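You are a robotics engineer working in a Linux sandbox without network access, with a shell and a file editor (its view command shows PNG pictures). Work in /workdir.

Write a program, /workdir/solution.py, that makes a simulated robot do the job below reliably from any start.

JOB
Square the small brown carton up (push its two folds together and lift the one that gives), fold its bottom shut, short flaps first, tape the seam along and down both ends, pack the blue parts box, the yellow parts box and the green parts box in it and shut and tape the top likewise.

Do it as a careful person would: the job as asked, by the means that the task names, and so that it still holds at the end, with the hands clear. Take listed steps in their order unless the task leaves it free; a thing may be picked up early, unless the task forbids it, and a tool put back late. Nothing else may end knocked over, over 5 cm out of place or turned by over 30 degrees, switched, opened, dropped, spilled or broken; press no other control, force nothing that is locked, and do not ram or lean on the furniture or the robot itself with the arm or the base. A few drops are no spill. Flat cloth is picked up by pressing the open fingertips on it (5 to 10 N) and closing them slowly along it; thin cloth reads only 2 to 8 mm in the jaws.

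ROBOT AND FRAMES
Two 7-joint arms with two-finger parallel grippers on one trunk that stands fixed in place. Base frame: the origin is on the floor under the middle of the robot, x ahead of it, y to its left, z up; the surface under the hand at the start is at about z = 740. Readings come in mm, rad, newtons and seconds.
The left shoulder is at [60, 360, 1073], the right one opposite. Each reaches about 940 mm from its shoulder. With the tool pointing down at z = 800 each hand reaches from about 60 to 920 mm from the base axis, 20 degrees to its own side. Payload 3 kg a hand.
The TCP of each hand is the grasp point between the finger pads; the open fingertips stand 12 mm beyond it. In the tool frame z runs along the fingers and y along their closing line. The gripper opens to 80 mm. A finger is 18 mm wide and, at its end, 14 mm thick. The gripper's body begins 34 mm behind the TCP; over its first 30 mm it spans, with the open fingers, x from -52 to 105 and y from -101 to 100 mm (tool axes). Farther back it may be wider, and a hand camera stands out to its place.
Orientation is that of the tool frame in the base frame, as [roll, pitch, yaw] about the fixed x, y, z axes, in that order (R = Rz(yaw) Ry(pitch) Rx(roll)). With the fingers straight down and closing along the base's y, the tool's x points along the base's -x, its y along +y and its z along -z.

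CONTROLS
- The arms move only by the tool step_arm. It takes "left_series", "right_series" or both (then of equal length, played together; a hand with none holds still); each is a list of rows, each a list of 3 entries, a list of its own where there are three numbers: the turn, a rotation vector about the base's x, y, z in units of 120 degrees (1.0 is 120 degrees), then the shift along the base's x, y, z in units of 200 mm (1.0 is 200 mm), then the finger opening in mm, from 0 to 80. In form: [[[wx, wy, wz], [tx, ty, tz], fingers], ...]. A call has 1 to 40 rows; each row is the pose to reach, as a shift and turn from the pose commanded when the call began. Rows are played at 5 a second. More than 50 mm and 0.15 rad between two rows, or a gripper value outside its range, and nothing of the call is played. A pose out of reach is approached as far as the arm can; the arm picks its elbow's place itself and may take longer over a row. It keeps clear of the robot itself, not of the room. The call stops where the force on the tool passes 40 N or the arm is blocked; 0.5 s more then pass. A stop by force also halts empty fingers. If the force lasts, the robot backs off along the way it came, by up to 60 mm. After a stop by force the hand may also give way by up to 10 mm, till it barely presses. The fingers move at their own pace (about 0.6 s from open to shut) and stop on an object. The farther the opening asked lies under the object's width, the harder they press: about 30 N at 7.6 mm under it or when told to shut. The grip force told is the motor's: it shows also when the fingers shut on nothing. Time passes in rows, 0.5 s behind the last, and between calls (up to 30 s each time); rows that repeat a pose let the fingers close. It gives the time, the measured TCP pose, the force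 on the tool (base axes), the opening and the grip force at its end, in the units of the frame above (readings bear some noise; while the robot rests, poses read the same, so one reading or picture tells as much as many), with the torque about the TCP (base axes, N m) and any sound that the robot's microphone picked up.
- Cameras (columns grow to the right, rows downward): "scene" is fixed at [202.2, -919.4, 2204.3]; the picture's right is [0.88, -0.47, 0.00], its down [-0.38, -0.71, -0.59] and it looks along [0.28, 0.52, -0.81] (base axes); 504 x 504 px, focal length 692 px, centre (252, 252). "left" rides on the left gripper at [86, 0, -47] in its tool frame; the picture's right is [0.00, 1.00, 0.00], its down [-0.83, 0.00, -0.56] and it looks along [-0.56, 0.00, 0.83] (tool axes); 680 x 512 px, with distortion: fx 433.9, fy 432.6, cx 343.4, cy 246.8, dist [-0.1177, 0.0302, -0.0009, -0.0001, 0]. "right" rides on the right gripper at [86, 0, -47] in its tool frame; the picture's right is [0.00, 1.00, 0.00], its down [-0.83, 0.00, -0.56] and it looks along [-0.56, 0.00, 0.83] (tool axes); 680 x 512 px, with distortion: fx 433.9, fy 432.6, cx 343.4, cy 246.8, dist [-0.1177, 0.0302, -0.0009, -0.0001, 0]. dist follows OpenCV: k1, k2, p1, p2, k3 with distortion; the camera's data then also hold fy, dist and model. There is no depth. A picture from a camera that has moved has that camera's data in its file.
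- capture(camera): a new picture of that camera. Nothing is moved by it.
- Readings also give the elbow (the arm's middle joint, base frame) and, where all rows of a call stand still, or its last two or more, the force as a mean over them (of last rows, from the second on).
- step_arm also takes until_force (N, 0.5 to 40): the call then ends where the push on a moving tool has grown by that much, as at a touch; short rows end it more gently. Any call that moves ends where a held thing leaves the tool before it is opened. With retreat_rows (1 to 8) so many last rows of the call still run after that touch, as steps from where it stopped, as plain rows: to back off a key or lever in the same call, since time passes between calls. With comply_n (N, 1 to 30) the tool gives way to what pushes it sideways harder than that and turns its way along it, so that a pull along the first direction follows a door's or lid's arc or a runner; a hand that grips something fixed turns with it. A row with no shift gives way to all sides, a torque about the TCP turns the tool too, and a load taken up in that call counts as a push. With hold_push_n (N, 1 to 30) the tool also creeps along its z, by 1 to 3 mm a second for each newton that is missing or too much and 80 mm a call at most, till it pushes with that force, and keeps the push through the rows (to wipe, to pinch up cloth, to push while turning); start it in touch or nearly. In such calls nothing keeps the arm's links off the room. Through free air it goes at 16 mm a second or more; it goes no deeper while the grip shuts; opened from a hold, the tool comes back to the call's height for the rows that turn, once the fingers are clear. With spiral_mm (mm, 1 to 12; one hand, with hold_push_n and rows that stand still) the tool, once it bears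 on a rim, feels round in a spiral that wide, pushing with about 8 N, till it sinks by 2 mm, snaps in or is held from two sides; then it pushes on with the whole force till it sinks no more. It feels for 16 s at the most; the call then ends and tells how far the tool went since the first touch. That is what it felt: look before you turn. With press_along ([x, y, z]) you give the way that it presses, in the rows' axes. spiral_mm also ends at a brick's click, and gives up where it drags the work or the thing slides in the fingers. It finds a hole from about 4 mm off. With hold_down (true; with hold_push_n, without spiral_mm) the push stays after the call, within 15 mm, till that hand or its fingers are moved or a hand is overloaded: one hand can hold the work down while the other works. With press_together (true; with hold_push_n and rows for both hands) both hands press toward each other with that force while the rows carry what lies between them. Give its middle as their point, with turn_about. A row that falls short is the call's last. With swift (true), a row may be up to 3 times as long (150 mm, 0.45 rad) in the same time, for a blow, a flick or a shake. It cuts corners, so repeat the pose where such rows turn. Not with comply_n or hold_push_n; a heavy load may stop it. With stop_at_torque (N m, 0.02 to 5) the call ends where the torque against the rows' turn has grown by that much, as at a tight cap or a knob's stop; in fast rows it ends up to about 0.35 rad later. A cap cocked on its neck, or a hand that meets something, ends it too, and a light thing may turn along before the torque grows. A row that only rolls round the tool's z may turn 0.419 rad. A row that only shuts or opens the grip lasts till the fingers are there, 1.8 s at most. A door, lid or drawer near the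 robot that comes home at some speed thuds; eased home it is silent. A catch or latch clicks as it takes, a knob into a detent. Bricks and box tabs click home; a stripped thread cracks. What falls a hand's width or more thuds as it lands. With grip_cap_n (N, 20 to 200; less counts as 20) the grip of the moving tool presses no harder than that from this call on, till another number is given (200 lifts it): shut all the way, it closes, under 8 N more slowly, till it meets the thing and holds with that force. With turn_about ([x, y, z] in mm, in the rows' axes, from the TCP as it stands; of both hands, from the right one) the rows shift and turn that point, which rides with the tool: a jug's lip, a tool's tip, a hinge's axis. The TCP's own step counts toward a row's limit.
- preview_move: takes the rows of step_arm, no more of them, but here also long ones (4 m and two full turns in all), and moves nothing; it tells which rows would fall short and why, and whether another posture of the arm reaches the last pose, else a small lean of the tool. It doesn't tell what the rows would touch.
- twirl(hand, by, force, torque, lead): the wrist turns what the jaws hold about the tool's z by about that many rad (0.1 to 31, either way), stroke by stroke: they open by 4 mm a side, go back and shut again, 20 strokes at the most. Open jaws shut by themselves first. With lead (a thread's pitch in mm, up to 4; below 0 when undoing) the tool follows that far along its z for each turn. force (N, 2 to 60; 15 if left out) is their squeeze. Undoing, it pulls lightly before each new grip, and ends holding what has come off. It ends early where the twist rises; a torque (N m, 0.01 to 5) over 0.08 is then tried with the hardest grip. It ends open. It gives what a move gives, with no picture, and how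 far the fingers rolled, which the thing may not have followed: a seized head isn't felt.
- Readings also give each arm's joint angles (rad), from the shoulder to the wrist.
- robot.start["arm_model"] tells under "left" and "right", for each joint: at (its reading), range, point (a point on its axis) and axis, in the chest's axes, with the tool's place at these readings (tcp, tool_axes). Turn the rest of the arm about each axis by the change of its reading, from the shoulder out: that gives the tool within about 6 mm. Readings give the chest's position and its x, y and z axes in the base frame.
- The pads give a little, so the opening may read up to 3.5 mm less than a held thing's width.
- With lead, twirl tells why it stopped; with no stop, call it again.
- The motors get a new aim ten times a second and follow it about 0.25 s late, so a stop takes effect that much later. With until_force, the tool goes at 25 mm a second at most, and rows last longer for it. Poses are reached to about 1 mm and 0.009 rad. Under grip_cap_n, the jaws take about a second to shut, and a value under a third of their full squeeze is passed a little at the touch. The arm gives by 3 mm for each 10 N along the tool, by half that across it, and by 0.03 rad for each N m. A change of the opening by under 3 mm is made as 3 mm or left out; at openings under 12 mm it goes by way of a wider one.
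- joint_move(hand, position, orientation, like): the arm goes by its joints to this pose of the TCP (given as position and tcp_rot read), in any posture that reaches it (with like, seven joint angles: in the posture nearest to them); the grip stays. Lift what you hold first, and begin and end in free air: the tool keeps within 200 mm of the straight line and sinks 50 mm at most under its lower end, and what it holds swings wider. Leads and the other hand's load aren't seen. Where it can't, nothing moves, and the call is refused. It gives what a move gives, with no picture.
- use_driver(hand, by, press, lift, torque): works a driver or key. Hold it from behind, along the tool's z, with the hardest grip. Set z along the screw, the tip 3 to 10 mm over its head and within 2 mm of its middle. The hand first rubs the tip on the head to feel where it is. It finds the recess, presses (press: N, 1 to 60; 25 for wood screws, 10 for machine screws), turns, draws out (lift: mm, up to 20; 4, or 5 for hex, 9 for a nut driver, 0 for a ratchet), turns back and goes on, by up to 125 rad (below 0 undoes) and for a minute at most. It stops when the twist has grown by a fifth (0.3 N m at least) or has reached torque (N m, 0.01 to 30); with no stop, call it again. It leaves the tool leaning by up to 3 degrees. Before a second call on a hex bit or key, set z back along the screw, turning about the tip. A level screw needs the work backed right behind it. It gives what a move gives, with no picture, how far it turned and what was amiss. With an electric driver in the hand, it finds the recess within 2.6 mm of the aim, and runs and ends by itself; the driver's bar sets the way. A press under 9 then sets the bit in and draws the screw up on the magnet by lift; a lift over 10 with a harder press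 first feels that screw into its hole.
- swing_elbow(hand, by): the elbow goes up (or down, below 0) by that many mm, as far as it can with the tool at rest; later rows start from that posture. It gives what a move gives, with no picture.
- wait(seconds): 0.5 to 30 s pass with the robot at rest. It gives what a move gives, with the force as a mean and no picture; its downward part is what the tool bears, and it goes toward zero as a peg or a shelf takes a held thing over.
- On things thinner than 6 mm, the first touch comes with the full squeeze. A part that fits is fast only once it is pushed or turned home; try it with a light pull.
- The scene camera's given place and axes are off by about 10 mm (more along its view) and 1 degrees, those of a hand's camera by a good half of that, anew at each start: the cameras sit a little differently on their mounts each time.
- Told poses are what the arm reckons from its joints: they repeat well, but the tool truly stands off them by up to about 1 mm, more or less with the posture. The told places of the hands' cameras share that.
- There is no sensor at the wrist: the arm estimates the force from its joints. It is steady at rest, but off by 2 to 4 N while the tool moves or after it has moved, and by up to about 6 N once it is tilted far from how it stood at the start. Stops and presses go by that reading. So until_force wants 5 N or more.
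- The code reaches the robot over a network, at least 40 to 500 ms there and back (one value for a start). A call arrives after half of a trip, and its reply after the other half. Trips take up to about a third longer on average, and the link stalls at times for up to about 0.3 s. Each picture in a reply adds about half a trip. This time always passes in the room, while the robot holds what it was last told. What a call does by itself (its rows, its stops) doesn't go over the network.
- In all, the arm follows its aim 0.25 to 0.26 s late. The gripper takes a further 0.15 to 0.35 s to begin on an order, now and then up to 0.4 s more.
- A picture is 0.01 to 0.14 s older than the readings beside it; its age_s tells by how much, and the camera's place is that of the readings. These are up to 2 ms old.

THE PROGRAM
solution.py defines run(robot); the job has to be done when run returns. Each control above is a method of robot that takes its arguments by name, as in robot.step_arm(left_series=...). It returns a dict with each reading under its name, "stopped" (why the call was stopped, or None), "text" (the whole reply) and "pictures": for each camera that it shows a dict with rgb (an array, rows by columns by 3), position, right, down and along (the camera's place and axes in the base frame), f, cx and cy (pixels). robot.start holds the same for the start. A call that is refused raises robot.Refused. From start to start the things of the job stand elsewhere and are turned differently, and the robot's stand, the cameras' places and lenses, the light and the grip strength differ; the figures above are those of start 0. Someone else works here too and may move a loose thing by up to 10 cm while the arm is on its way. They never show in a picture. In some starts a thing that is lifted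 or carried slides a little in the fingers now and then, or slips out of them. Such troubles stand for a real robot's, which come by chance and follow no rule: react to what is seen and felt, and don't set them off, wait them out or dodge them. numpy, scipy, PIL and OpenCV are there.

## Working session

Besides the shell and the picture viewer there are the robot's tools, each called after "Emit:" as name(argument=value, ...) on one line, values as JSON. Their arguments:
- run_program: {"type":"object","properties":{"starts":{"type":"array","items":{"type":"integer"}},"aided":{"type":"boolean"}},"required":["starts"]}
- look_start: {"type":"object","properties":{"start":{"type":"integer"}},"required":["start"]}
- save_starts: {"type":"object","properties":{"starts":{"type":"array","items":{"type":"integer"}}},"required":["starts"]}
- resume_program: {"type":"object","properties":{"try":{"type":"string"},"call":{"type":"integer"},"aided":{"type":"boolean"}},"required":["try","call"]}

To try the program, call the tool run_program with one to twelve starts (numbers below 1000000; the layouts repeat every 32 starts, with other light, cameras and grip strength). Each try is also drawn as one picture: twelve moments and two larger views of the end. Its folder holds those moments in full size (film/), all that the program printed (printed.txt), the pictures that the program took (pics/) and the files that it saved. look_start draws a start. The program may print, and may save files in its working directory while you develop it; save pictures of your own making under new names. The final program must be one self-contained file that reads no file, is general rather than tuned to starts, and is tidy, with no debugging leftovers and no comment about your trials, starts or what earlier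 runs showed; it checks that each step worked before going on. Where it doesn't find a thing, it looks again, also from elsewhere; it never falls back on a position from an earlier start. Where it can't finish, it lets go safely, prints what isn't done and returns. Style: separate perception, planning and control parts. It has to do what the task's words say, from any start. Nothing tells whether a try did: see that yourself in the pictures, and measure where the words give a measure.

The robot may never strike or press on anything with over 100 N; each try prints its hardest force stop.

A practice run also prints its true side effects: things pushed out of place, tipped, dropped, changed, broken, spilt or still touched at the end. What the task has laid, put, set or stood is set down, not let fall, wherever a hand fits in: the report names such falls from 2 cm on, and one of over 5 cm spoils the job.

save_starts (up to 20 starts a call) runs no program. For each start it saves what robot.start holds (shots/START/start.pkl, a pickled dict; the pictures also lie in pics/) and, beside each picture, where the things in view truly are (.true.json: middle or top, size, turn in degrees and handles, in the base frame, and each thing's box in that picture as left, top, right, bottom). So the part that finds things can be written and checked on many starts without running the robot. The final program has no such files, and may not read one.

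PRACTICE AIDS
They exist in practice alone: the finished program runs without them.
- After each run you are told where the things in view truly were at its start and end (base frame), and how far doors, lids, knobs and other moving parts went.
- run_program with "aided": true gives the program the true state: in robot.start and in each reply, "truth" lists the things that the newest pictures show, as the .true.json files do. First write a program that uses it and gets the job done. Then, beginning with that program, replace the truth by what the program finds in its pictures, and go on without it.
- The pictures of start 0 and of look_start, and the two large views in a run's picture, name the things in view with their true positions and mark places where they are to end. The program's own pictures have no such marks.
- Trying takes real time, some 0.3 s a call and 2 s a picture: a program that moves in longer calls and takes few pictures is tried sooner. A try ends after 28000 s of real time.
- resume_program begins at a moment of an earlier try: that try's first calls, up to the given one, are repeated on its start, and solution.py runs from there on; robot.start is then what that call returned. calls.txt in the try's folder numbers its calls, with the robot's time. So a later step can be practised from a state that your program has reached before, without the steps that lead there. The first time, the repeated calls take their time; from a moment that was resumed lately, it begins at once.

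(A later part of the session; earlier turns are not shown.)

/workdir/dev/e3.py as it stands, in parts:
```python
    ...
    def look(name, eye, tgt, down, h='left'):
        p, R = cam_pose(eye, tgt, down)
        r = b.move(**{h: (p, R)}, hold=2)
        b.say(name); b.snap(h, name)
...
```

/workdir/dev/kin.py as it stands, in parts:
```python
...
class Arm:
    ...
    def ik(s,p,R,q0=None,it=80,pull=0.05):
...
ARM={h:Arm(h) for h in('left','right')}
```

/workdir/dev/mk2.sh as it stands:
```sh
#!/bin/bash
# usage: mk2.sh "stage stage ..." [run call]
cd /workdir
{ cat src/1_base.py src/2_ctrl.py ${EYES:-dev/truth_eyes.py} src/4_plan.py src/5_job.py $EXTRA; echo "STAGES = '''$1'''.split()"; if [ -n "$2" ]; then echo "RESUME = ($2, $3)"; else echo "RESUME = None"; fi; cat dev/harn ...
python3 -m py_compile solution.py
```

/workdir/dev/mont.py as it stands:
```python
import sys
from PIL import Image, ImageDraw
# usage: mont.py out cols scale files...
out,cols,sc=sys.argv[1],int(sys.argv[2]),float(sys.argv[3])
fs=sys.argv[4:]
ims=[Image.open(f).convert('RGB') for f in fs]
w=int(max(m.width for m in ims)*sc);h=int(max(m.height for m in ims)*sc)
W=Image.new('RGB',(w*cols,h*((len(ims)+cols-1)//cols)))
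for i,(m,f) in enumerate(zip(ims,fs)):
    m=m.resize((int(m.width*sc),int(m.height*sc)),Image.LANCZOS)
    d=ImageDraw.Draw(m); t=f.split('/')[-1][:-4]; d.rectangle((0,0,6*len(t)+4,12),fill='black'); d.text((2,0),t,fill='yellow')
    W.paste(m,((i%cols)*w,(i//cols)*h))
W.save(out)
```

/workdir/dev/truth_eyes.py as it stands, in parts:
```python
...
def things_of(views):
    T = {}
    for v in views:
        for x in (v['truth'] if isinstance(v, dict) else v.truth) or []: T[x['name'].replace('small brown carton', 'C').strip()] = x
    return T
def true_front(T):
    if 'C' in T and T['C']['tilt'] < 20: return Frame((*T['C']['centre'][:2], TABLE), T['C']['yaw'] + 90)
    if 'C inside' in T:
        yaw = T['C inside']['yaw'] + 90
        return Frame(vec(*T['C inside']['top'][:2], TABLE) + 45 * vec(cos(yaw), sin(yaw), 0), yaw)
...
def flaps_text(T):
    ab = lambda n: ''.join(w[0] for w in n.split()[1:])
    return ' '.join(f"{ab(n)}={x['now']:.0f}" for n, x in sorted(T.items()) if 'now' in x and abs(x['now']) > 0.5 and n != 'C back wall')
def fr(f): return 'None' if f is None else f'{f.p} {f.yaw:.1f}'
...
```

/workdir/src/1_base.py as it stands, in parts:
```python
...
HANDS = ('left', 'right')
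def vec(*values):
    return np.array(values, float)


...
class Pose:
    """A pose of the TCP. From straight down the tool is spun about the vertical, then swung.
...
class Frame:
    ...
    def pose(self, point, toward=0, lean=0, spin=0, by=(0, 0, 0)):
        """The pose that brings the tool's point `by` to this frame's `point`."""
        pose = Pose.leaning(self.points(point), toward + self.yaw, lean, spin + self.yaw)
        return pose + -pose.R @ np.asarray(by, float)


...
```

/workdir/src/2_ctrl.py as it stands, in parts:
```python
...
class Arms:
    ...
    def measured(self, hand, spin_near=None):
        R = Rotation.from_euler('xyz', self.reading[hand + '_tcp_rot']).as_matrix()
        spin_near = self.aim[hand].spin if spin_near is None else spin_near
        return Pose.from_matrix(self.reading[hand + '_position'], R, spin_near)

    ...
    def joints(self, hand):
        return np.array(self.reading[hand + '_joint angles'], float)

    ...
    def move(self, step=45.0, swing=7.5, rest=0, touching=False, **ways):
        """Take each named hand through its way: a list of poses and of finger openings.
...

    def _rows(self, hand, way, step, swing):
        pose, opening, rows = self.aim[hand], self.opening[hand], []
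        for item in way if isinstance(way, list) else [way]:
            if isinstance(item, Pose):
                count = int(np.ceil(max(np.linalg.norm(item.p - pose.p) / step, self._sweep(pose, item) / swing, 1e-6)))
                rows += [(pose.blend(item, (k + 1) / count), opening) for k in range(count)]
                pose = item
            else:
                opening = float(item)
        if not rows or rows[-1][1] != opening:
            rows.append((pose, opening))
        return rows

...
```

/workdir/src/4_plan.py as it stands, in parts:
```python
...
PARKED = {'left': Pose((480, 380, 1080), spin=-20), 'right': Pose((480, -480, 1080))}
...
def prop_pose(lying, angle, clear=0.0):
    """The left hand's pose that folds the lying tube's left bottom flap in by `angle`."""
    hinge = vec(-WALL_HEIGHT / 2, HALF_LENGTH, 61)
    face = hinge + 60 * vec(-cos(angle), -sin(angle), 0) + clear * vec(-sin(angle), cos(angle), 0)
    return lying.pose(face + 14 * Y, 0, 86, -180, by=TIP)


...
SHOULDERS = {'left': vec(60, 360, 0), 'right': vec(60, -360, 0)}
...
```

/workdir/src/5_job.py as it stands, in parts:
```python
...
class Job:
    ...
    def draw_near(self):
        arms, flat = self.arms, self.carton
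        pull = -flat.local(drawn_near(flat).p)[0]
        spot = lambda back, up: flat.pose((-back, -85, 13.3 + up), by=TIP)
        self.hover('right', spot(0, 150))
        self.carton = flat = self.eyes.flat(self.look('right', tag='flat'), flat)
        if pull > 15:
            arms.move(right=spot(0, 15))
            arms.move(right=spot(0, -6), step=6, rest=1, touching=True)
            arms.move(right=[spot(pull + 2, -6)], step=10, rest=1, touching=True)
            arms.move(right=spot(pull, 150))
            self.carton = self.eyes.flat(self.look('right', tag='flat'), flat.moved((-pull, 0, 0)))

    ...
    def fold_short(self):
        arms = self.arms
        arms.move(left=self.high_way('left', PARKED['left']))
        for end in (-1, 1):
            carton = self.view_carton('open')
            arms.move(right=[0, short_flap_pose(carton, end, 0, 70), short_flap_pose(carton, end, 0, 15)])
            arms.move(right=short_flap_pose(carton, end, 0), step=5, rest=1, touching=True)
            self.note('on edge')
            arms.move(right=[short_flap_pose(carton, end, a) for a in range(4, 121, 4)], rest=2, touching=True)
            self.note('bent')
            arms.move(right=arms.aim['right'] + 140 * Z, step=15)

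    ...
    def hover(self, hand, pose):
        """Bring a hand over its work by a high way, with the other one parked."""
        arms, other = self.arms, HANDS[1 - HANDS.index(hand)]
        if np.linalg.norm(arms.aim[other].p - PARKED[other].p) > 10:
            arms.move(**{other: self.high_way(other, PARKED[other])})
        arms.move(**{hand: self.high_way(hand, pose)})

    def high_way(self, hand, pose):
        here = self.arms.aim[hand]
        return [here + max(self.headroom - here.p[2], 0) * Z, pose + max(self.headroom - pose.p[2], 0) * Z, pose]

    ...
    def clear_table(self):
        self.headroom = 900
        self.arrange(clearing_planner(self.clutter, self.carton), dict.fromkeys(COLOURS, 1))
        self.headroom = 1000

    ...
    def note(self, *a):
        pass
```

Emit:
run_program(starts=[10], aided=true)

```text
start 10: the program ran to its end; ended at 153 s after 76 calls; force stops 0; side effects: pc carton back bottom is still touched; picture: runs/046_start10/film.png
truly, at the start (base frame, mm): small brown carton middle [730.0, -100.0, 742.0], turned -90.0 degrees; blue parts box middle [915.0, 106.0, 760.0], turned 109.0 degrees; small brown carton inside top [685.0, -100.0, 828.0], turned -90.0 degrees; yellow parts box middle [658.0, 217.0, 760.0], turned 137.0 degrees; green parts box middle [815.0, 119.0, 760.0], turned 89.0 degrees; small brown carton back bottom flap middle [636.0, -270.0, 752.0], turned to 0.0 degrees (shut 90.0, open 0.0); small brown carton right bottom flap middle [640.0, -305.0, 745.0], turned to -0.0 degrees (shut 90.0, open 0.0); small brown carton back wall middle [730.0, -270.0, 752.0], turned to 178.0 degrees (shut 90.0, open 0.0); small brown carton right wall middle [730.0, -305.0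, 745.0], turned to 2.0 degrees (shut 90.0, open 0.0); small brown carton front bottom flap middle [636.0, -100.0, 742.0], turned to 0.0 degrees (shut 90.0, open 0.0); small brown carton left bottom flap middle [640.0, -65.0, 749.0], turned to 0.0 degrees (shut 90.0, open 0.0); red button middle [640.0, 380.0, 746.0], turned -90.0 degrees; small brown carton back top flap middle [824.0, -270.0, 752.0], turned to 0.0 degrees (shut 90.0, open 0.0); small brown carton right top flap middle [820.0, -305.0, 745.0], turned to -0.0 degrees (shut 90.0, open 0.0); cream shaft socket middle [633.0, 459.0, 750.0], turned -80.0 degrees; small brown carton left wall middle [730.0, -65.0, 749.0], turned to 2.0 degrees (shut 90.0, open 0.0)
truly, at the end (base frame, mm): small brown carton middle [518.0, -223.0, 867.0], turned -51.0 degrees; blue parts box middle [746.0, 125.0, 760.0], turned 109.0 degrees; small brown carton inside top [542.0, -202.0, 959.0], turned -51.0 degrees; yellow parts box middle [824.0, 270.0, 760.0], turned 179.0 degrees; green parts box middle [625.0, 160.0, 760.0], turned 89.0 degrees; small brown carton back bottom flap middle [580.0, -206.0, 1054.0], turned to 0.3 degrees (shut 90.0, open 0.0); small brown carton left bottom flap middle [465.0, -155.0, 983.0], turned to 32.7 degrees (shut 90.0, open 0.0); small brown carton back wall middle [631.0, -165.0, 986.0], turned to 99.5 degrees (shut 90.0, open 0.0); small brown carton left wall middle [497.0, -100.0, 926.0], turned to 80.5 degrees (shut 90.0, open 0.0); small brown carton front bottom flap middle [466.0, -265.0, 933.0], turned to -3.6 degrees (shut 90.0, open 0.0); small brown carton right bottom flap middle [603.0, -328.0, 992.0], turned to -0.0 degrees (shut 90.0, open 0.0); small brown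 carton back top flap middle [681.0, -125.0, 918.0], turned to 0.0 degrees (shut 90.0, open 0.0); small brown carton right wall middle [651.0, -288.0, 927.0], turned to 80.5 degrees (shut 90.0, open 0.0); small brown carton left top flap middle [546.0, -61.0, 861.0], turned to 0.0 degrees (shut 90.0, open 0.0); small brown carton front top flap middle [569.0, -182.0, 800.0], turned to 1.2 degrees (shut 90.0, open 0.0); small brown carton right top flap middle [700.0, -249.0, 862.0], turned to -0.0 degrees (shut 90.0, open 0.0)
truly, parts that move: small brown carton back bottom flap turns from 90 (shut) to 0 (open) degrees: 0 at the start, -10.1 to 1.7 on the way, 0.3 at the end; small brown carton right bottom flap turns from 90 (shut) to 0 (open) degrees: -0 at the start, -0 to -0 on the way, -0 at the end; small brown carton back wall turns from 90 (shut) to 0 (open) degrees: 178 at the start, 83.5 to 178 on the way, 99.5 at the end; small brown carton right wall turns from 90 (shut) to 0 (open) degrees: 2 at the start, 2 to 96.5 on the way, 80.5 at the end; small brown carton front bottom flap turns from 90 (shut) to 0 (open) degrees: 0 at the start, -3.6 to 0.6 on the way, -3.6 at the end; small brown carton left bottom flap turns from 90 (shut) to 0 (open) degrees: 0 at the start, 0 to 64.8 on the way, 32.7 at the end; small brown carton back top flap turns from 90 (shut) to 0 (open) degrees: 0 at the start, 0 to 0 on the way, 0 at the end; small brown carton right top flap turns from 90 (shut) to 0 (open) degrees: -0 at the start, -0 to -0 on the way, -0 at the end
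.6 0.4 2.3] F[2.3 1.1 5.5] g0.0 | r lag[0.3 0.3 0.1] F[ 0.9  0.9 -1.2] g80.0
   SEE boxes b[915.0, 106.0, 760.0] 109 t0 y[824.0, 270.0, 760.0] 179 t0 g[625.0, 160.0, 760.0] 89 t0
[39] goal [620. 162. 740.] 89 | l lag[0. 0. 0.] F[ 2.2 -0.4 -2.7] g0.0 | r lag[0.7 0.4 0. ] F[ 0.3  1.4 -0.8] g80.0
   SEE boxes b[915.0, 106.0, 760.0] 109 t0 y[824.0, 270.0, 760.0] 179 t0 g[625.0, 160.0, 760.0] 89 t0
   SEE boxes b[915.0, 106.0, 760.0] 109 t0 y[824.0, 270.0, 760.0] 179 t0 g[625.0, 160.0, 760.0] 89 t0
[44] on box | l lag[ 0.4 -0.5  2.1] F[0.8 1.2 0.7] g0.0 | r lag[0.3 0.3 0.2] F[1.6 0.8 0.5] g80.0
[45] dragged | l lag[ 0.8 -0.8  2.3] F[3.2 0.  3.3] g0.0 | r lag[0.3 0.3 0.1] F[1.4 0.6 0.5] g80.0
   SEE boxes b[746.0, 125.0, 760.0] 109 t0 y[824.0, 270.0, 760.0] 179 t0 g[625.0, 160.0, 760.0] 89 t0
[47] goal [740. 126. 740.] 109 | l lag[0. 0. 0.] F[ 1.6  1.7 -3. ] g0.0 | r lag[0.5 0.3 0.1] F[1.8 0.1 0.1] g80.0
== draw_near @47 t=80 [ 0.5  0.6 -0.3  2.  -0.7 -0.2 -2.4] [-0.5 -0.3  0.2  2.4  0.1  1.1 -0.3]
   SEE flat [ 730. -100.  740.] 0.0 lw=2 rw=2
   SEE flat [ 639. -100.  740.] 1.0 lw=2 rw=2
== square @55 t=98 [-0.4 -0.4  0.3  2.5  0.2  1.1 -0.5] [-0.1  0.4  0.4  2.  -0.2  0.8  0.5]
   SEE flat [ 639. -100.  740.] 1.0 lw=2 rw=2
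[60] pressed | l lag[ 1.1  7.6 -1. ] F[-0.3 14.   0.9] g12.2 | r lag[ 0.6 -8.7  0.4] F[  0.9 -17.1  -0.7] g29.4
[61] square 15 | l lag[ 1.   6.4 -1. ] F[ 1.3 12.4 -0.7] g12.2 | r lag[-0.1 -6.5  0.3] F[  0.2 -12.1   0.7] g29.4
[62] square 90 | l lag[1.8 3.5 1.8] F[0.7 7.7 3.4] g12.2 | r lag[ 0.6 -2.   4.1] F[-0.8 -4.4  8. ] g29.4
[63] square 89.5 | l lag[0.6 2.2 0.6] F[0.9 5.  1.1] g12.2 | r lag[ 0.6 -0.1  3.8] F[-0.9 -2.   8. ] g29.4
== prop @63 t=116 [ 0.1  0.8  0.4  1.8 -0.5  0.6 -0.8] [-0.4  0.5  0.7  2.  -0.4  0.8 -1.1]
[65] propped | l lag[-2.7  2.7  0.9] F[-10.   16.3   4.2] g0.0 | r lag[ 2.7 -5.5  4. ] F[  6.5 -11.3   6.1] g30.4
   SEE lying [643. -76. 740.] -1.0 bbf=-1 fbf=-3 lbf=33 lw=82 rw=82
== stand_up @70 t=138 [ 0.6  0.4  0.6  2.4 -2.   1.6 -0.4] [-0.7 -0.1  0.7  2.2  0.1  1.1 -1. ]
[74] pinched | l lag[0.1 0.  0.1] F[ 1.9  3.5 -2.4] g2.9 | r lag[-0.1  0.1  0. ] F[ 1.   1.1 -1.1] g80.0
TROUBLE a move was halted (left hand out of reach, approached as far as the arm can: row 25 (row 25: the arm would meet the other arm; short by 10.0 mm and 0.14 rad))
[75] at | l lag[0. 0. 0.] F[ 2.5  2.4 -2.2] g2.9 | r lag[ 0.  -0.2 -0.1] F[ 0.3 -1.2 -0.9] g80.0
{'left': array([ 511.2, -165.6, 1080.5]), 'right': array([ 480. , -479.4, 1079.8])}
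```

```bash
cd /workdir; head -30 runs/046_start10/printed.txt | cut -c1-200; grep -n "PARKED\|right=\[80" runs/039_start10/solution.py | head
```

```text
== survey @0 t=0 [ 0.1 -0.1  0.   2.2  0.   1.   0.1] [ 0.1  0.   0.1  2.3 -0.   0.8  0.2]
   SEE flat [ 730. -100.  740.] 0.0 lw=2 rw=2
   SEE gun [ 718.8 -543.   769. ] 5.0 
   SEE boxes b[915.0, 106.0, 760.0] 109 t0 y[658.0, 217.0, 760.0] 137 t0 g[815.0, 119.0, 760.0] 89 t0
== clear_table @18 t=19 [ 0.3  0.2  0.1  2.  -0.6  0.4 -2.2] [-0.1  0.1  0.2  2.2 -0.3  0.2 -2.8]
[18] [(np.str_('yellow'), 'lift', 'left', [824.0, 270.0]), (np.str_('green'), 'drag', 'left', [620.0, 162.0]), (np.str_('blue'), 'drag', 'left', [740.0, 126.0])] | l lag[0. 0. 0.] F[ 1.9  2.4 -1.7] g8
   SEE boxes b[915.0, 106.0, 760.0] 109 t0 y[658.0, 217.0, 760.0] 137 t0 g[815.0, 119.0, 760.0] 89 t0
   SEE boxes b[915.0, 106.0, 760.0] 109 t0 y[658.0, 217.0, 760.0] 137 t0 g[815.0, 119.0, 760.0] 89 t0
[25] picked | l lag[0.  0.  0.2] F[0.6 0.1 0. ] g50.9 | r lag[ 0.4  0.3 -0.2] F[-0.3  1.  -1.4] g80.0
[28] set | l lag[0.4 0.2 0.8] F[-1.5  0.3  3.5] g50.9 | r lag[ 0.3  0.3 -0.2] F[ 0.6  0.1 -2.1] g80.0
   SEE boxes b[915.0, 106.0, 760.0] 109 t0 y[824.0, 270.0, 760.0] 179 t0 g[815.0, 119.0, 760.0] 89 t0
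   SEE boxes b[915.0, 106.0, 760.0] 109 t0 y[824.0, 270.0, 760.0] 179 t0 g[815.0, 119.0, 760.0] 89 t0
   SEE boxes b[915.0, 106.0, 760.0] 109 t0 y[824.0, 270.0, 760.0] 179 t0 g[815.0, 119.0, 760.0] 89 t0
[36] on box | l lag[0.1 0.7 2.3] F[1.8 1.2 3. ] g0.0 | r lag[0.3 0.3 0.2] F[ 1.4  1.5 -1.2] g80.0
[37] dragged | l lag[0.6 0.4 2.3] F[2.3 1.1 5.5] g0.0 | r lag[0.3 0.3 0.1] F[ 0.9  0.9 -1.2] g80.0
   SEE boxes b[915.0, 106.0, 760.0] 109 t0 y[824.0, 270.0, 760.0] 179 t0 g[625.0, 160.0, 760.0] 89 t0
[39] goal [620. 162. 740.] 89 | l lag[0. 0. 0.] F[ 2.2 -0.4 -2.7] g0.0 | r lag[0.7 0.4 0. ] F[ 0.3  1.4 -0.8] g80.0
   SEE boxes b[915.0, 106.0, 760.0] 109 t0 y[824.0, 270.0, 760.0] 179 t0 g[625.0, 160.0, 760.0] 89 t0
   SEE boxes b[915.0, 106.0, 760.0] 109 t0 y[824.0, 270.0, 760.0] 179 t0 g[625.0, 160.0, 760.0] 89 t0
[44] on box | l lag[ 0.4 -0.5  2.1] F[0.8 1.2 0.7] g0.0 | r lag[0.3 0.3 0.2] F[1.6 0.8 0.5] g80.0
[45] dragged | l lag[ 0.8 -0.8  2.3] F[3.2 0.  3.3] g0.0 | r lag[0.3 0.3 0.1] F[1.4 0.6 0.5] g80.0
   SEE boxes b[746.0, 125.0, 760.0] 109 t0 y[824.0, 270.0, 760.0] 179 t0 g[625.0, 160.0, 760.0] 89 t0
[47] goal [740. 126. 740.] 109 | l lag[0. 0. 0.] F[ 1.6  1.7 -3. ] g0.0 | r lag[0.5 0.3 0.1] F[1.8 0.1 0.1] g80.0
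== draw_near @47 t=80 [ 0.5  0.6 -0.3  2.  -0.7 -0.2 -2.4] [-0.5 -0.3  0.2  2.4  0.1  1.1 -0.3]
   SEE flat [ 730. -100.  740.] 0.0 lw=2 rw=2
   SEE flat [ 639. -100.  740.] 1.0 lw=2 rw=2
== square @55 t=98 [-0.4 -0.4  0.3  2.5  0.2  1.1 -0.5] [-0.1  0.4  0.4  2.  -0.2  0.8  0.5]
   SEE flat [ 639. -100.  740.] 1.0 lw=2 rw=2
[60] pressed | l lag[ 1.1  7.6 -1. ] F[-0.3 14.   0.9] g12.2 | r lag[ 0.6 -8.7  0.4] F[  0.9 -17.1  -0.7] g29.4
[61] square 15 | l lag[ 1.   6.4 -1. ] F[ 1.3 12.4 -0.7] g12.2 | r lag[-0.1 -6.5  0.3] F[  0.2 -12.1   0.7] g29.4
286:PARKED = {'left': Pose((480, 220, 1080), spin=-20), 'right': Pose((480, -480, 1080))}
417:        arms.move(left=PARKED['left'], right=spot(0, 150))
449:        arms.move(right=[80, Pose(lying.points((-60, -220, 330)), spin=lying.yaw + 55)])
455:        arms.move(left=[40, pinch_pose(centre, 90, yaw, 75)], right=PARKED['right'])
491:        arms.move(right=[80, short_hold_pose(carton, 110)],
```

View /workdir/runs/046_start10/film.png

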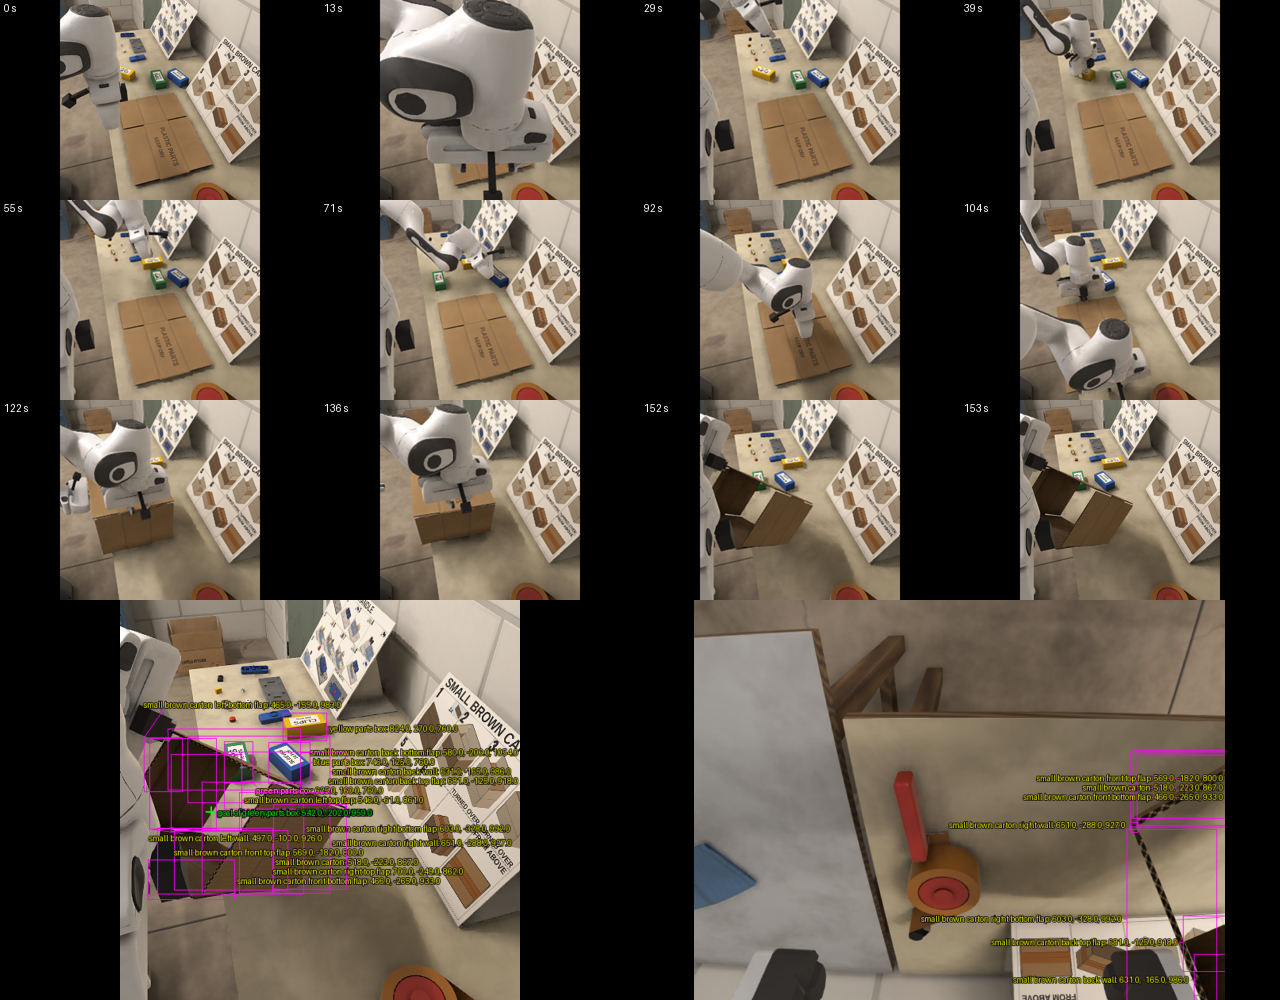

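```bash
cd /workdir; cat > /tmp/r.py <<'E'
import sys; sys.path.insert(0,'/workdir/dev')
for f in ('1_base','2_ctrl','4_plan'): exec(open(f'/workdir/src/{f}.py').read())
from kin import ARM
for h,p in (('left',Pose((480,380,1080),spin=-20)),('right',Pose((450,-560,1080),spin=0))):
    a=ARM[h]; q=np.array([0,-.2,0,2.4,0,.9,0.]); q[0]=np.arctan2(p.p[1]-SHOULDERS[h][1],p.p[0]-60)
    print(a.ik(p.p,p.R,q,pull=0), a.rg.T)
E
python3 /tmp/r.py
```

```text
(array([ 0.03755707, -0.39375406, -0.07899478,  2.45754779, -0.03439493,
        1.07709969, -0.36831264]), np.float64(1.527354458184552e-06), 4.880512206812888e-09) [[-2.86234 -1.72788 -2.86234  0.10472 -2.86234 -0.57596 -3.64774]
 [ 2.86234  1.72788  2.86234  3.03687  2.86234  3.12414  2.07694]]
(array([-0.42533906, -0.33597306, -0.04528855,  2.40621155, -0.01712963,
        1.0711687 , -0.45987541]), np.float64(2.668670533329498e-06), 1.375240748816247e-08) [[-2.86234 -1.72788 -2.86234  0.10472 -2.86234 -0.57596 -3.64774]
 [ 2.86234  1.72788  2.86234  3.03687  2.86234  3.12414  2.07694]]
```

```bash
cd /workdir; python3 - <<'E'
s=open('src/4_plan.py').read()
s=s.replace("""'right': Pose((480, -480, 1080))}
""","""'right': Pose((450, -560, 1080))}
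PARKED_JOINTS = {'left': (0.0, -0.39, -0.04, 2.46, -0.02, 1.08, -0.38), 'right': (-0.47, -0.34, 0.0, 2.41, 0.0, 1.07, -0.47)}
""")
open('src/4_plan.py','w').write(s)
s=open('src/2_ctrl.py').read()
s=s.replace("""    def _rows(self""","""    def take_posture(self, hand, joints):
        \"\"\"Let the arm take the posture nearest to these joint angles, with the hand where it is.\"\"\"
        if np.abs(self.joints(hand) - joints).max() > 0.15:
            try:
                self.reading = self.robot.joint_move(hand=hand, position=list(self.reading[hand + '_position']),
                                                     orientation=list(self.reading[hand + '_tcp_rot']), like=list(joints))
            except self.robot.Refused as e:
                print(e)
                return
            self.aim[hand] = self.measured(hand)

    def _rows(self""")
open('src/2_ctrl.py','w').write(s)
s=open('src/5_job.py').read()
s=s.replace("""        if np.linalg.norm(arms.aim[other].p - PARKED[other].p) > 10:
            arms.move(**{other: self.high_way(other, PARKED[other])})
        arms.move(**{hand: self.high_way(hand, pose)})
""","""        self.park(other)
        arms.move(**{hand: self.high_way(hand, pose)})

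    def park(self, *hands):
        arms = self.arms
        away = [hand for hand in hands if np.linalg.norm(arms.aim[hand].p - PARKED[hand].p) > 10]
        if away:
            arms.move(**{hand: self.high_way(hand, PARKED[hand]) for hand in away})
        for hand in away:
            before = arms.joints(hand)
            arms.take_posture(hand, PARKED_JOINTS[hand])
            self.note(f'parked {hand} {before} {arms.joints(hand)} {arms.aim[hand].p}')
""")
s=s.replace("""        self.hover('right', spot(0, 150))
""","""        self.park(*HANDS)
        self.hover('right', spot(0, 150))
""")
s=s.replace("""        arms.move(left=self.high_way('left', PARKED['left']))
""","""        self.park(*HANDS)
""")
s=s.replace("""        self.headroom = 900
""","""        self.headroom = 900
        self.park(*HANDS)
""")
open('src/5_job.py','w').write(s)
E
dev/mk2.sh "$(cat dev/ALL)" 46 47
```

```text
(no output)
```

Emit:
resume_program(try="runs/046_start10", call=47, aided=true)

```text
start 10: the program crashed; ended at 172 s after 35 calls; force stops 0; side effects: none; picture: runs/047_start10/film.png
truly, at the start (base frame, mm): small brown carton middle [730.0, -100.0, 742.0], turned -90.0 degrees; blue parts box middle [915.0, 106.0, 760.0], turned 109.0 degrees; small brown carton inside top [685.0, -100.0, 828.0], turned -90.0 degrees; yellow parts box middle [658.0, 217.0, 760.0], turned 137.0 degrees; green parts box middle [815.0, 119.0, 760.0], turned 89.0 degrees; small brown carton back bottom flap middle [636.0, -270.0, 752.0], turned to 0.0 degrees (shut 90.0, open 0.0); small brown carton right bottom flap middle [640.0, -305.0, 745.0], turned to -0.0 degrees (shut 90.0, open 0.0); small brown carton back wall middle [730.0, -270.0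, 752.0], turned to 178.0 degrees (shut 90.0, open 0.0); small brown carton right wall middle [730.0, -305.0, 745.0], turned to 2.0 degrees (shut 90.0, open 0.0); small brown carton front bottom flap middle [636.0, -100.0, 742.0], turned to 0.0 degrees (shut 90.0, open 0.0); small brown carton left bottom flap middle [640.0, -65.0, 749.0], turned to 0.0 degrees (shut 90.0, open 0.0); red button middle [640.0, 380.0, 746.0], turned -90.0 degrees; small brown carton back top flap middle [824.0, -270.0, 752.0], turned to 0.0 degrees (shut 90.0, open 0.0); small brown carton right top flap middle [820.0, -305.0, 745.0], turned to -0.0 degrees (shut 90.0, open 0.0); cream shaft socket middle [633.0, 459.0, 750.0], turned -80.0 degrees; small brown carton left wall middle [730.0, -65.0, 749.0], turned to 2.0 degrees (shut 90.0, open 0.0)
truly, at the end (base frame, mm): small brown carton middle [654.0, -293.0, 876.0], turned -10.0 degrees; blue parts box middle [746.0, 125.0, 760.0], turned 109.0 degrees; small brown carton inside top [669.0, -208.0, 921.0], turned -10.0 degrees; yellow parts box middle [824.0, 270.0, 760.0], turned 179.0 degrees; green parts box middle [625.0, 160.0, 760.0], turned 89.0 degrees; small brown carton front bottom flap middle [653.0, -296.0, 970.0], turned to -4.0 degrees (shut 90.0, open 0.0); small brown carton left bottom flap middle [585.0, -198.0, 960.0], turned to 30.9 degrees (shut 90.0, open 0.0); small brown carton back bottom flap middle [715.0, -131.0, 970.0], turned to -0.0 degrees (shut 90.0, open 0.0); small brown carton right bottom flap middle [804.0, -233.0, 966.0], turned to -0.0 degrees (shut 90.0, open 0.0); small brown carton left wall middle [564.0, -190.0, 876.0], turned to 79.3 degrees (shut 90.0, open 0.0); small brown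 carton back wall middle [715.0, -131.0, 876.0], turned to 100.7 degrees (shut 90.0, open 0.0); small brown carton right wall middle [804.0, -233.0, 876.0], turned to 79.2 degrees (shut 90.0, open 0.0); red button middle [640.0, 380.0, 746.0], turned -90.0 degrees; cream shaft socket middle [633.0, 459.0, 750.0], turned -80.0 degrees; yellow lock block middle [620.0, 555.0, 748.0], turned -70.0 degrees; white catch middle [699.0, 465.0, 745.0], turned -105.0 degrees
truly, parts that move: small brown carton back bottom flap turns from 90 (shut) to 0 (open) degrees: 0 at the start, -9.1 to 1.5 on the way, -0 at the end; small brown carton right bottom flap turns from 90 (shut) to 0 (open) degrees: -0 at the start, -0 to -0 on the way, -0 at the end; small brown carton back wall turns from 90 (shut) to 0 (open) degrees: 178 at the start, 83.5 to 178 on the way, 100.7 at the end; small brown carton right wall turns from 90 (shut) to 0 (open) degrees: 2 at the start, 2 to 96.5 on the way, 79.2 at the end; small brown carton front bottom flap turns from 90 (shut) to 0 (open) degrees: 0 at the start, -4 to 0.5 on the way, -4 at the end; small brown carton left bottom flap turns from 90 (shut) to 0 (open) degrees: 0 at the start, 0 to 62.9 on the way, 30.9 at the end; small brown carton back top flap turns from 90 (shut) to 0 (open) degrees: 0 at the start, -0.1 to 0 on the way, -0.1 at the end; small brown carton right top flap turns from 90 (shut) to 0 (open) degrees: -0 at the start, -0 to -0 on the way, -0 at the end
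0.3] F[0.9 4.6 1.3] g12.2 | r lag[ 0.8 -0.3  3.6] F[ 0.8 -2.3  6. ] g29.4
== prop @64 t=118 [ 0.3  0.8  0.2  1.8 -0.2  0.5 -1. ] [-0.4  0.4  0.7  2.  -0.4  0.8 -1.1]
[66] propped | l lag[-2.9  1.8  1.4] F[-9.6 11.6  5.3] g0.0 | r lag[ 2.3 -4.5  3.9] F[ 6.1 -9.4  5.1] g30.4
   SEE lying [648. -73. 740.] -2.0 bbf=-1 fbf=-3 lbf=31 lw=81 rw=81
== stand_up @71 t=140 [ 1.   0.3  0.2  2.4 -1.9  1.4 -0.4] [-0.6 -0.1  0.7  2.2  0.1  1.1 -0.9]
[75] pinched | l lag[0.  0.5 0.1] F[ 0.7  5.  -3.6] g2.9 | r lag[ 0.  -0.1  0. ] F[ 0.9 -0.5  0.5] g80.0
[76] aloft | l lag[0. 0. 0.] F[-0.4  1.1 -2.6] g2.9 | r lag[-0.2 -0.2  0.1] F[-0.7 -1.3 -1. ] g80.0
[77] set | l lag[ 2.7 -0.6 13.7] F[ 1.5 -1.  19.7] g3.2 | r lag[-0.5 -0.2  0.2] F[-0.4 -1.3 -1. ] g80.0
== fold_short @79 t=165 [ 0.2 -0.1  0.4  2.   0.   1.2  0.2] [-0.9 -0.4  0.4  2.4  0.2  1.1 -0.6]
[80] parked left [-0.  -0.4 -0.   2.5 -0.   1.1 -0.4] [-0.  -0.4 -0.   2.5 -0.   1.1 -0.4] [ 480.3  380.2 1080. ] | l lag[0. 0. 0.] F[ 1.4 -0.7 -0.8] g30.1 | r lag[-0.2 -0.3  0. ] F[ 0.7  0.1 -0.3] g80.0
Traceback (most recent call last):
  File "solution.py", line 1008, in run
    try: eval('job.' + name + ('' if '(' in name else '()'))
         ~~~~^^^^^^^^^^^^^^^^^^^^^^^^^^^^^^^^^^^^^^^^^^^^^^^
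  File "<string>", line 1, in <module>
  File "solution.py", line 710, in fold_short
    carton = self.view_carton('open')
  File "solution.py", line 703, in view_carton
    self.carton = self.eyes.standing(self.look('right', tag=tag), carton)
                  ~~~~~~~~~~~~~~~~~~^^^^^^^^^^^^^^^^^^^^^^^^^^^^^^^^^^^^^
  File "solution.py", line 319, in standing
    def standing(s, views, guess): T = things_of(views); guess.p[2] < 880 and s.boxes(views, {}); return s.out('standing', true_standing(T, guess), guess, T)
                                                                                                                           ~~~~~~~~~~~~~^^^^^^^^^^
  File "solution.py", line 292, in true_standing
    if long: ax.append(wrap(heading(x['axis']) - guess.yaw - 90, 180))
                            ~~~~~~~^^^^^^^^^^^
  File "solution.py", line 42, in heading
    return np.degrees(np.arctan2(v[..., 1], v[..., 0]))
                                 ~^^^^^^^^
TypeError: list indices must be integers or slices, not tuple
```

```bash
cd /workdir; grep -n "propped\|SEE lying\|set |\|SEE standing\|bent\|aloft" runs/039_start10/printed.txt | cut -c1-200 | head -24; grep -n "propped\|SEE lying\|parked\|SEE flat" runs/047_start10/printed.txt | cut -c1-200; diff <(sed -n '/^def prop_pose/,/^def short_flap_pose/p' runs/039_start10/solution.py) <(sed -n '/^def prop_pose/,/^def short_flap_pose/p' solution.py);  diff <(sed -n '/def prop(/,/def view_carton/p' runs/039_start10/solution.py) <(sed -n '/def prop(/,/def view_carton/p' solution.py); python3 dev/mont.py /tmp/m.png 3 0.7 runs/047_start10/v06[89]*.png runs/047_start10/v07*.png runs/047_start10/v08*.png
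```

```text
14:[35] propped | l lag[-2.8  0.2  0.1] F[-4.1  7.9 -2.2] g0.0 | r lag[ 1.9 -3.3  4.5] F[ 5.3 -6.   7. ] g30.1
15:   SEE lying [642. -82. 740.] 0.0 bbf=-1 fbf=-2 lbf=40 lw=84 rw=84
18:[45] aloft | l lag[0. 0. 0.] F[ 0.3 -0.1 -2.2] g3.2 | r lag[-0.2  0.1  0.1] F[ 0.3 -0.5 -0.1] g80.0
19:[46] set | l lag[ 0.7 -0.2  7.4] F[ 2.4  0.3 10.8] g3.2 | r lag[-0.2  0.   0.1] F[ 0.  -0.2 -0.3] g80.0
21:   SEE standing [ 677.5 -211.   923. ] 80.3 fbf=-4 ftf=1 lbf=39 lw=82 rw=82
23:[53] bent | l lag[ 0.6 -0.7  0. ] F[-0.2 -0.2 -0.2] g30.4 | r lag[-0.4  1.1  1.4] F[ 0.  -0.9  2.3] g0.0
24:   SEE standing [ 684.5 -219.   923. ] 76.7 bbf=-1 fbf=-1 ftf=1 lbf=39 lw=88 rbf=94 rw=88
26:[59] bent | l lag[ 0.6 -0.7  0. ] F[ 1.   0.3 -0.6] g30.4 | r lag[0.6 0.1 1.9] F[0.7 0.1 4.2] g0.0
28:   SEE standing [ 677.  -213.5  923. ] 76.7 bbf=-1 btf=1 fbf=-1 ftf=1 lbf=92 lw=88 rbf=62 rw=88
32:   SEE standing [ 683.  -220.5  923. ] 76.1 bbf=44 btf=1 fbf=-1 lbf=84 lw=88 rbf=89 rw=88
34:   SEE standing [ 679.  -231.5  923. ] 76.7 bbf=38 fbf=44 ftf=1 lbf=89 lw=88 rbf=89 rw=88
36:   SEE standing [ 679.  -232.5  923. ] 76.7 bbf=90 fbf=90 ftf=2 lbf=90 lw=88 rbf=90 rw=88
2:[49] parked left [-0.4 -0.4  0.3  2.5  0.2  1.1 -0.5] [ 0.  -0.4 -0.   2.5 -0.   1.1 -0.4] [ 480.1  379.4 1080. ] | l lag[0. 0. 0.] F[ 0.7 -0.1  0.5] g0.0 | r lag[ 0.1  0.  -0.1] F[ 0.9  0.8 -0.6] g
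3:[49] parked right [-0.5 -0.3  0.1  2.4  0.   1.1 -0.5] [-0.5 -0.3  0.1  2.4  0.   1.1 -0.5] [ 450.5 -559.7 1080.1] | l lag[0. 0. 0.] F[ 0.7 -0.1  0.5] g0.0 | r lag[ 0.1  0.  -0.1] F[ 0.9  0.8 -0.6] 
4:   SEE flat [ 730. -100.  740.] 0.0 lw=2 rw=2
5:   SEE flat [639. -99. 740.] 0.0 lw=2 rw=2
7:   SEE flat [639. -99. 740.] 0.0 lw=2 rw=2
13:[66] propped | l lag[-2.9  1.8  1.4] F[-9.6 11.6  5.3] g0.0 | r lag[ 2.3 -4.5  3.9] F[ 6.1 -9.4  5.1] g30.4
14:   SEE lying [648. -73. 740.] -2.0 bbf=-1 fbf=-3 lbf=31 lw=81 rw=81
20:[80] parked left [-0.  -0.4 -0.   2.5 -0.   1.1 -0.4] [-0.  -0.4 -0.   2.5 -0.   1.1 -0.4] [ 480.3  380.2 1080. ] | l lag[0. 0. 0.] F[ 1.4 -0.7 -0.8] g30.1 | r lag[-0.2 -0.3  0. ] F[ 0.7  0.1 -0.3]Traceback (most recent call last):
  File "/workdir/dev/mont.py", line 6, in <module>
    ims=[Image.open(f).convert('RGB') for f in fs]
         ~~~~~~~~~~^^^
    fp = builtins.open(filename, "rb")
FileNotFoundError: [Errno 2] No such file or directory: 'runs/047_start10/v06[89]*.png'
```

View /tmp/m.png

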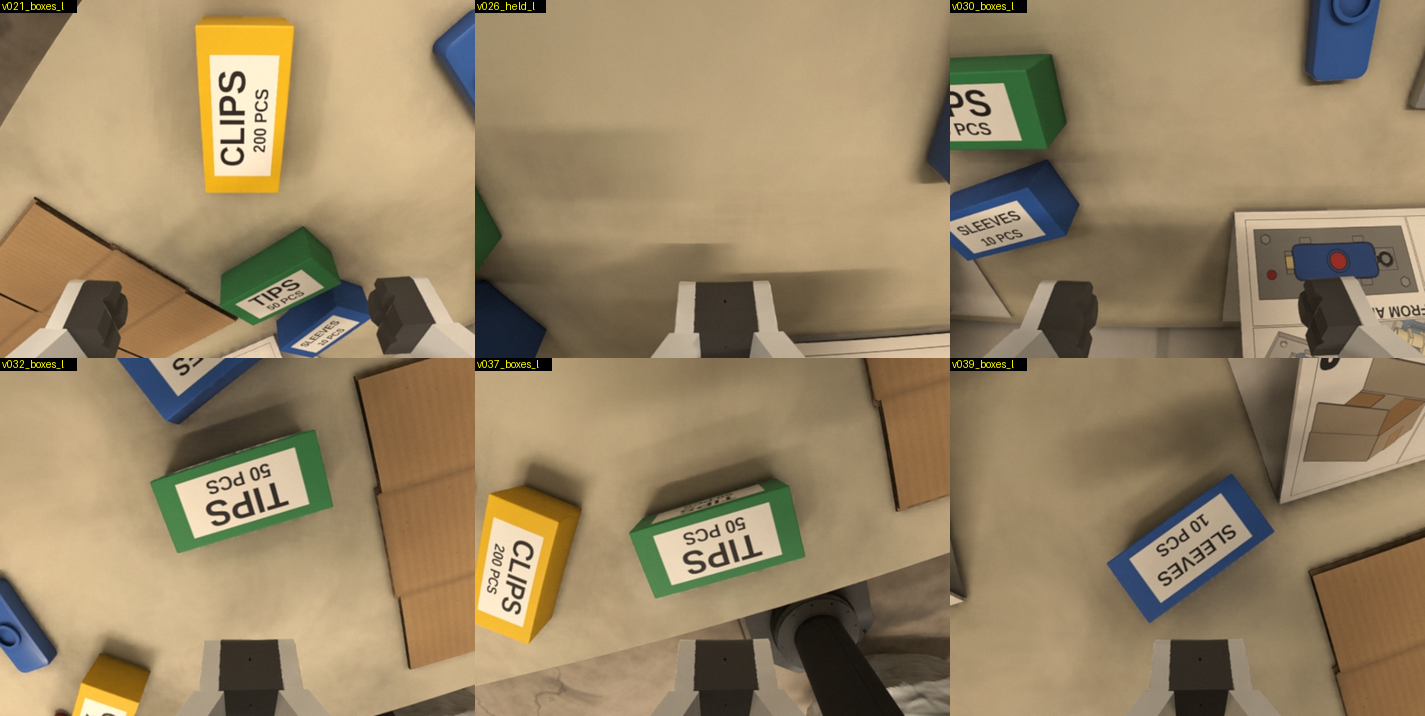

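```bash
cd /workdir; sed -i "s/heading(x\['axis'\])/heading(np.array(x['axis']))/" dev/truth_eyes.py; cat dev/e3.py dev/e4.py | cut -c1-220; cat > dev/x3.py <<'E'

def peek(job, tag, cam='scene'):
    v = job.look(cam, tag='x'); T = things_of(v); job.note(f"{tag} {fr(true_front(T))} {flaps_text(T)}")
def prop2(self):
    arms, lying = self.arms, self.carton
    peek(self, 'before')
    arms.move(left=[lying.pose((-20, 200, 130), spin=-90), 0])
    peek(self, 'left gone')
    arms.move(left=[lying.pose((-130, 200, 200), 20, 50, -130), prop_pose(lying, 0, 15) + vec(-50, 0, 60), prop_pose(lying, 0, 15)])
    peek(self, 'ready', 'left')
    for a0 in (0, 30, 60):
        arms.move(left=[prop_pose(lying, a, -3) for a in range(a0, a0 + 31, 6)], step=6, rest=1, touching=True)
        peek(self, f'prop {a0 + 30}', 'left'); peek(self, '', 'scene')
Job.prop2 = prop2
E
EXTRA=dev/x3.py dev/mk2.sh "survey clear_table draw_near square prop2" 47 64
```

```text
def run(robot):
    b = Bot(robot)
    def look(name, eye, tgt, down, h='left'):
        p, R = cam_pose(eye, tgt, down)
        r = b.move(**{h: (p, R)}, hold=2)
        b.say(name); b.snap(h, name)
    P = A(560, -60, 950)
    b.move(right=(A(560,-150,1000), DOWN, 30), left=(A(500,300,1000), DOWN, 80))
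    b.move(right=(P, DOWN, 30))
    look('h1', A(560, 200, 985), P + A(0, 0, 35), Z)
    b.move(right=(P, rot(Z, 90) @ DOWN, 30), hold=2)
    b.snap('left', 'h2')
    b.move(right=(P+A(0,60,10), rot(Z, 90) @ DOWN, 30), hold=2); b.say()
    b.snap('left', 'h3')
    b.move(right=(P, DOWN, 0))
    b.move(right=(P+A(0,-60,-50), DOWN, 0), hold=2); b.say()
    b.snap('left', 'h4')
    b.move(right=(P+A(0,-60,-50), rot(Z, 90) @ DOWN, 80), hold=3)
    b.snap('left', 'h5')
    b.move(left=(A(500,300,1000), DOWN, 80))
    b.move(right=(A(500,-300,950), DOWN, 80))
    look('c1', A(440, -330, 770), A(600, -330, 790), Z, 'right')
    look('c2', A(440, -100, 770), A(600, -100, 790), Z, 'right')
ROLL = A(-190, -33, 0)
def gp(r, a):
    R = rot(Y, a) @ rot(X, 90) @ DOWN
    return (np.asarray(r, float) - R @ ROLL, R, 0)
def run(robot):
    b = Bot(robot, 25)
    def st(tag):
        p, R = b.meas('right'); print(tag, b.r.n, 'roller', p + R @ ROLL, 'F', b.F('right'), 'M', b.last['right_moment'], 'gap', b.last['right_finger_gap'])
    b.move(right=gp((670, -280, 800), 60), left=cam_pose(A(640, 120, 1000), A(740, -220, 770), Z))
    for y, a, z, xs in ((-190, 80, 758, (760, 690)), (-110, 95, 760, (760, 690)), (-340, 45, 750, (690, 780))):
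        b.move(right=[gp((xs[0], y, 800), a), gp((xs[0], y, 772), a)], hold=1)
        b.move(right=gp((xs[0], y, z), a), step=3, hold=5); st('press')
        b.move(right=gp((xs[1], y, z), a), step=5); st('pull')
        b.move(right=gp((xs[1], y, 800), a), step=8); st('up')
        b.snap('left', f'u{a}')
    b.move(right=(A(550,-450,1050),))
    b.move(left=cam_pose(A(600, -100, 1000), A(730, -220, 750), X))
    b.snap('left', 'u')
```

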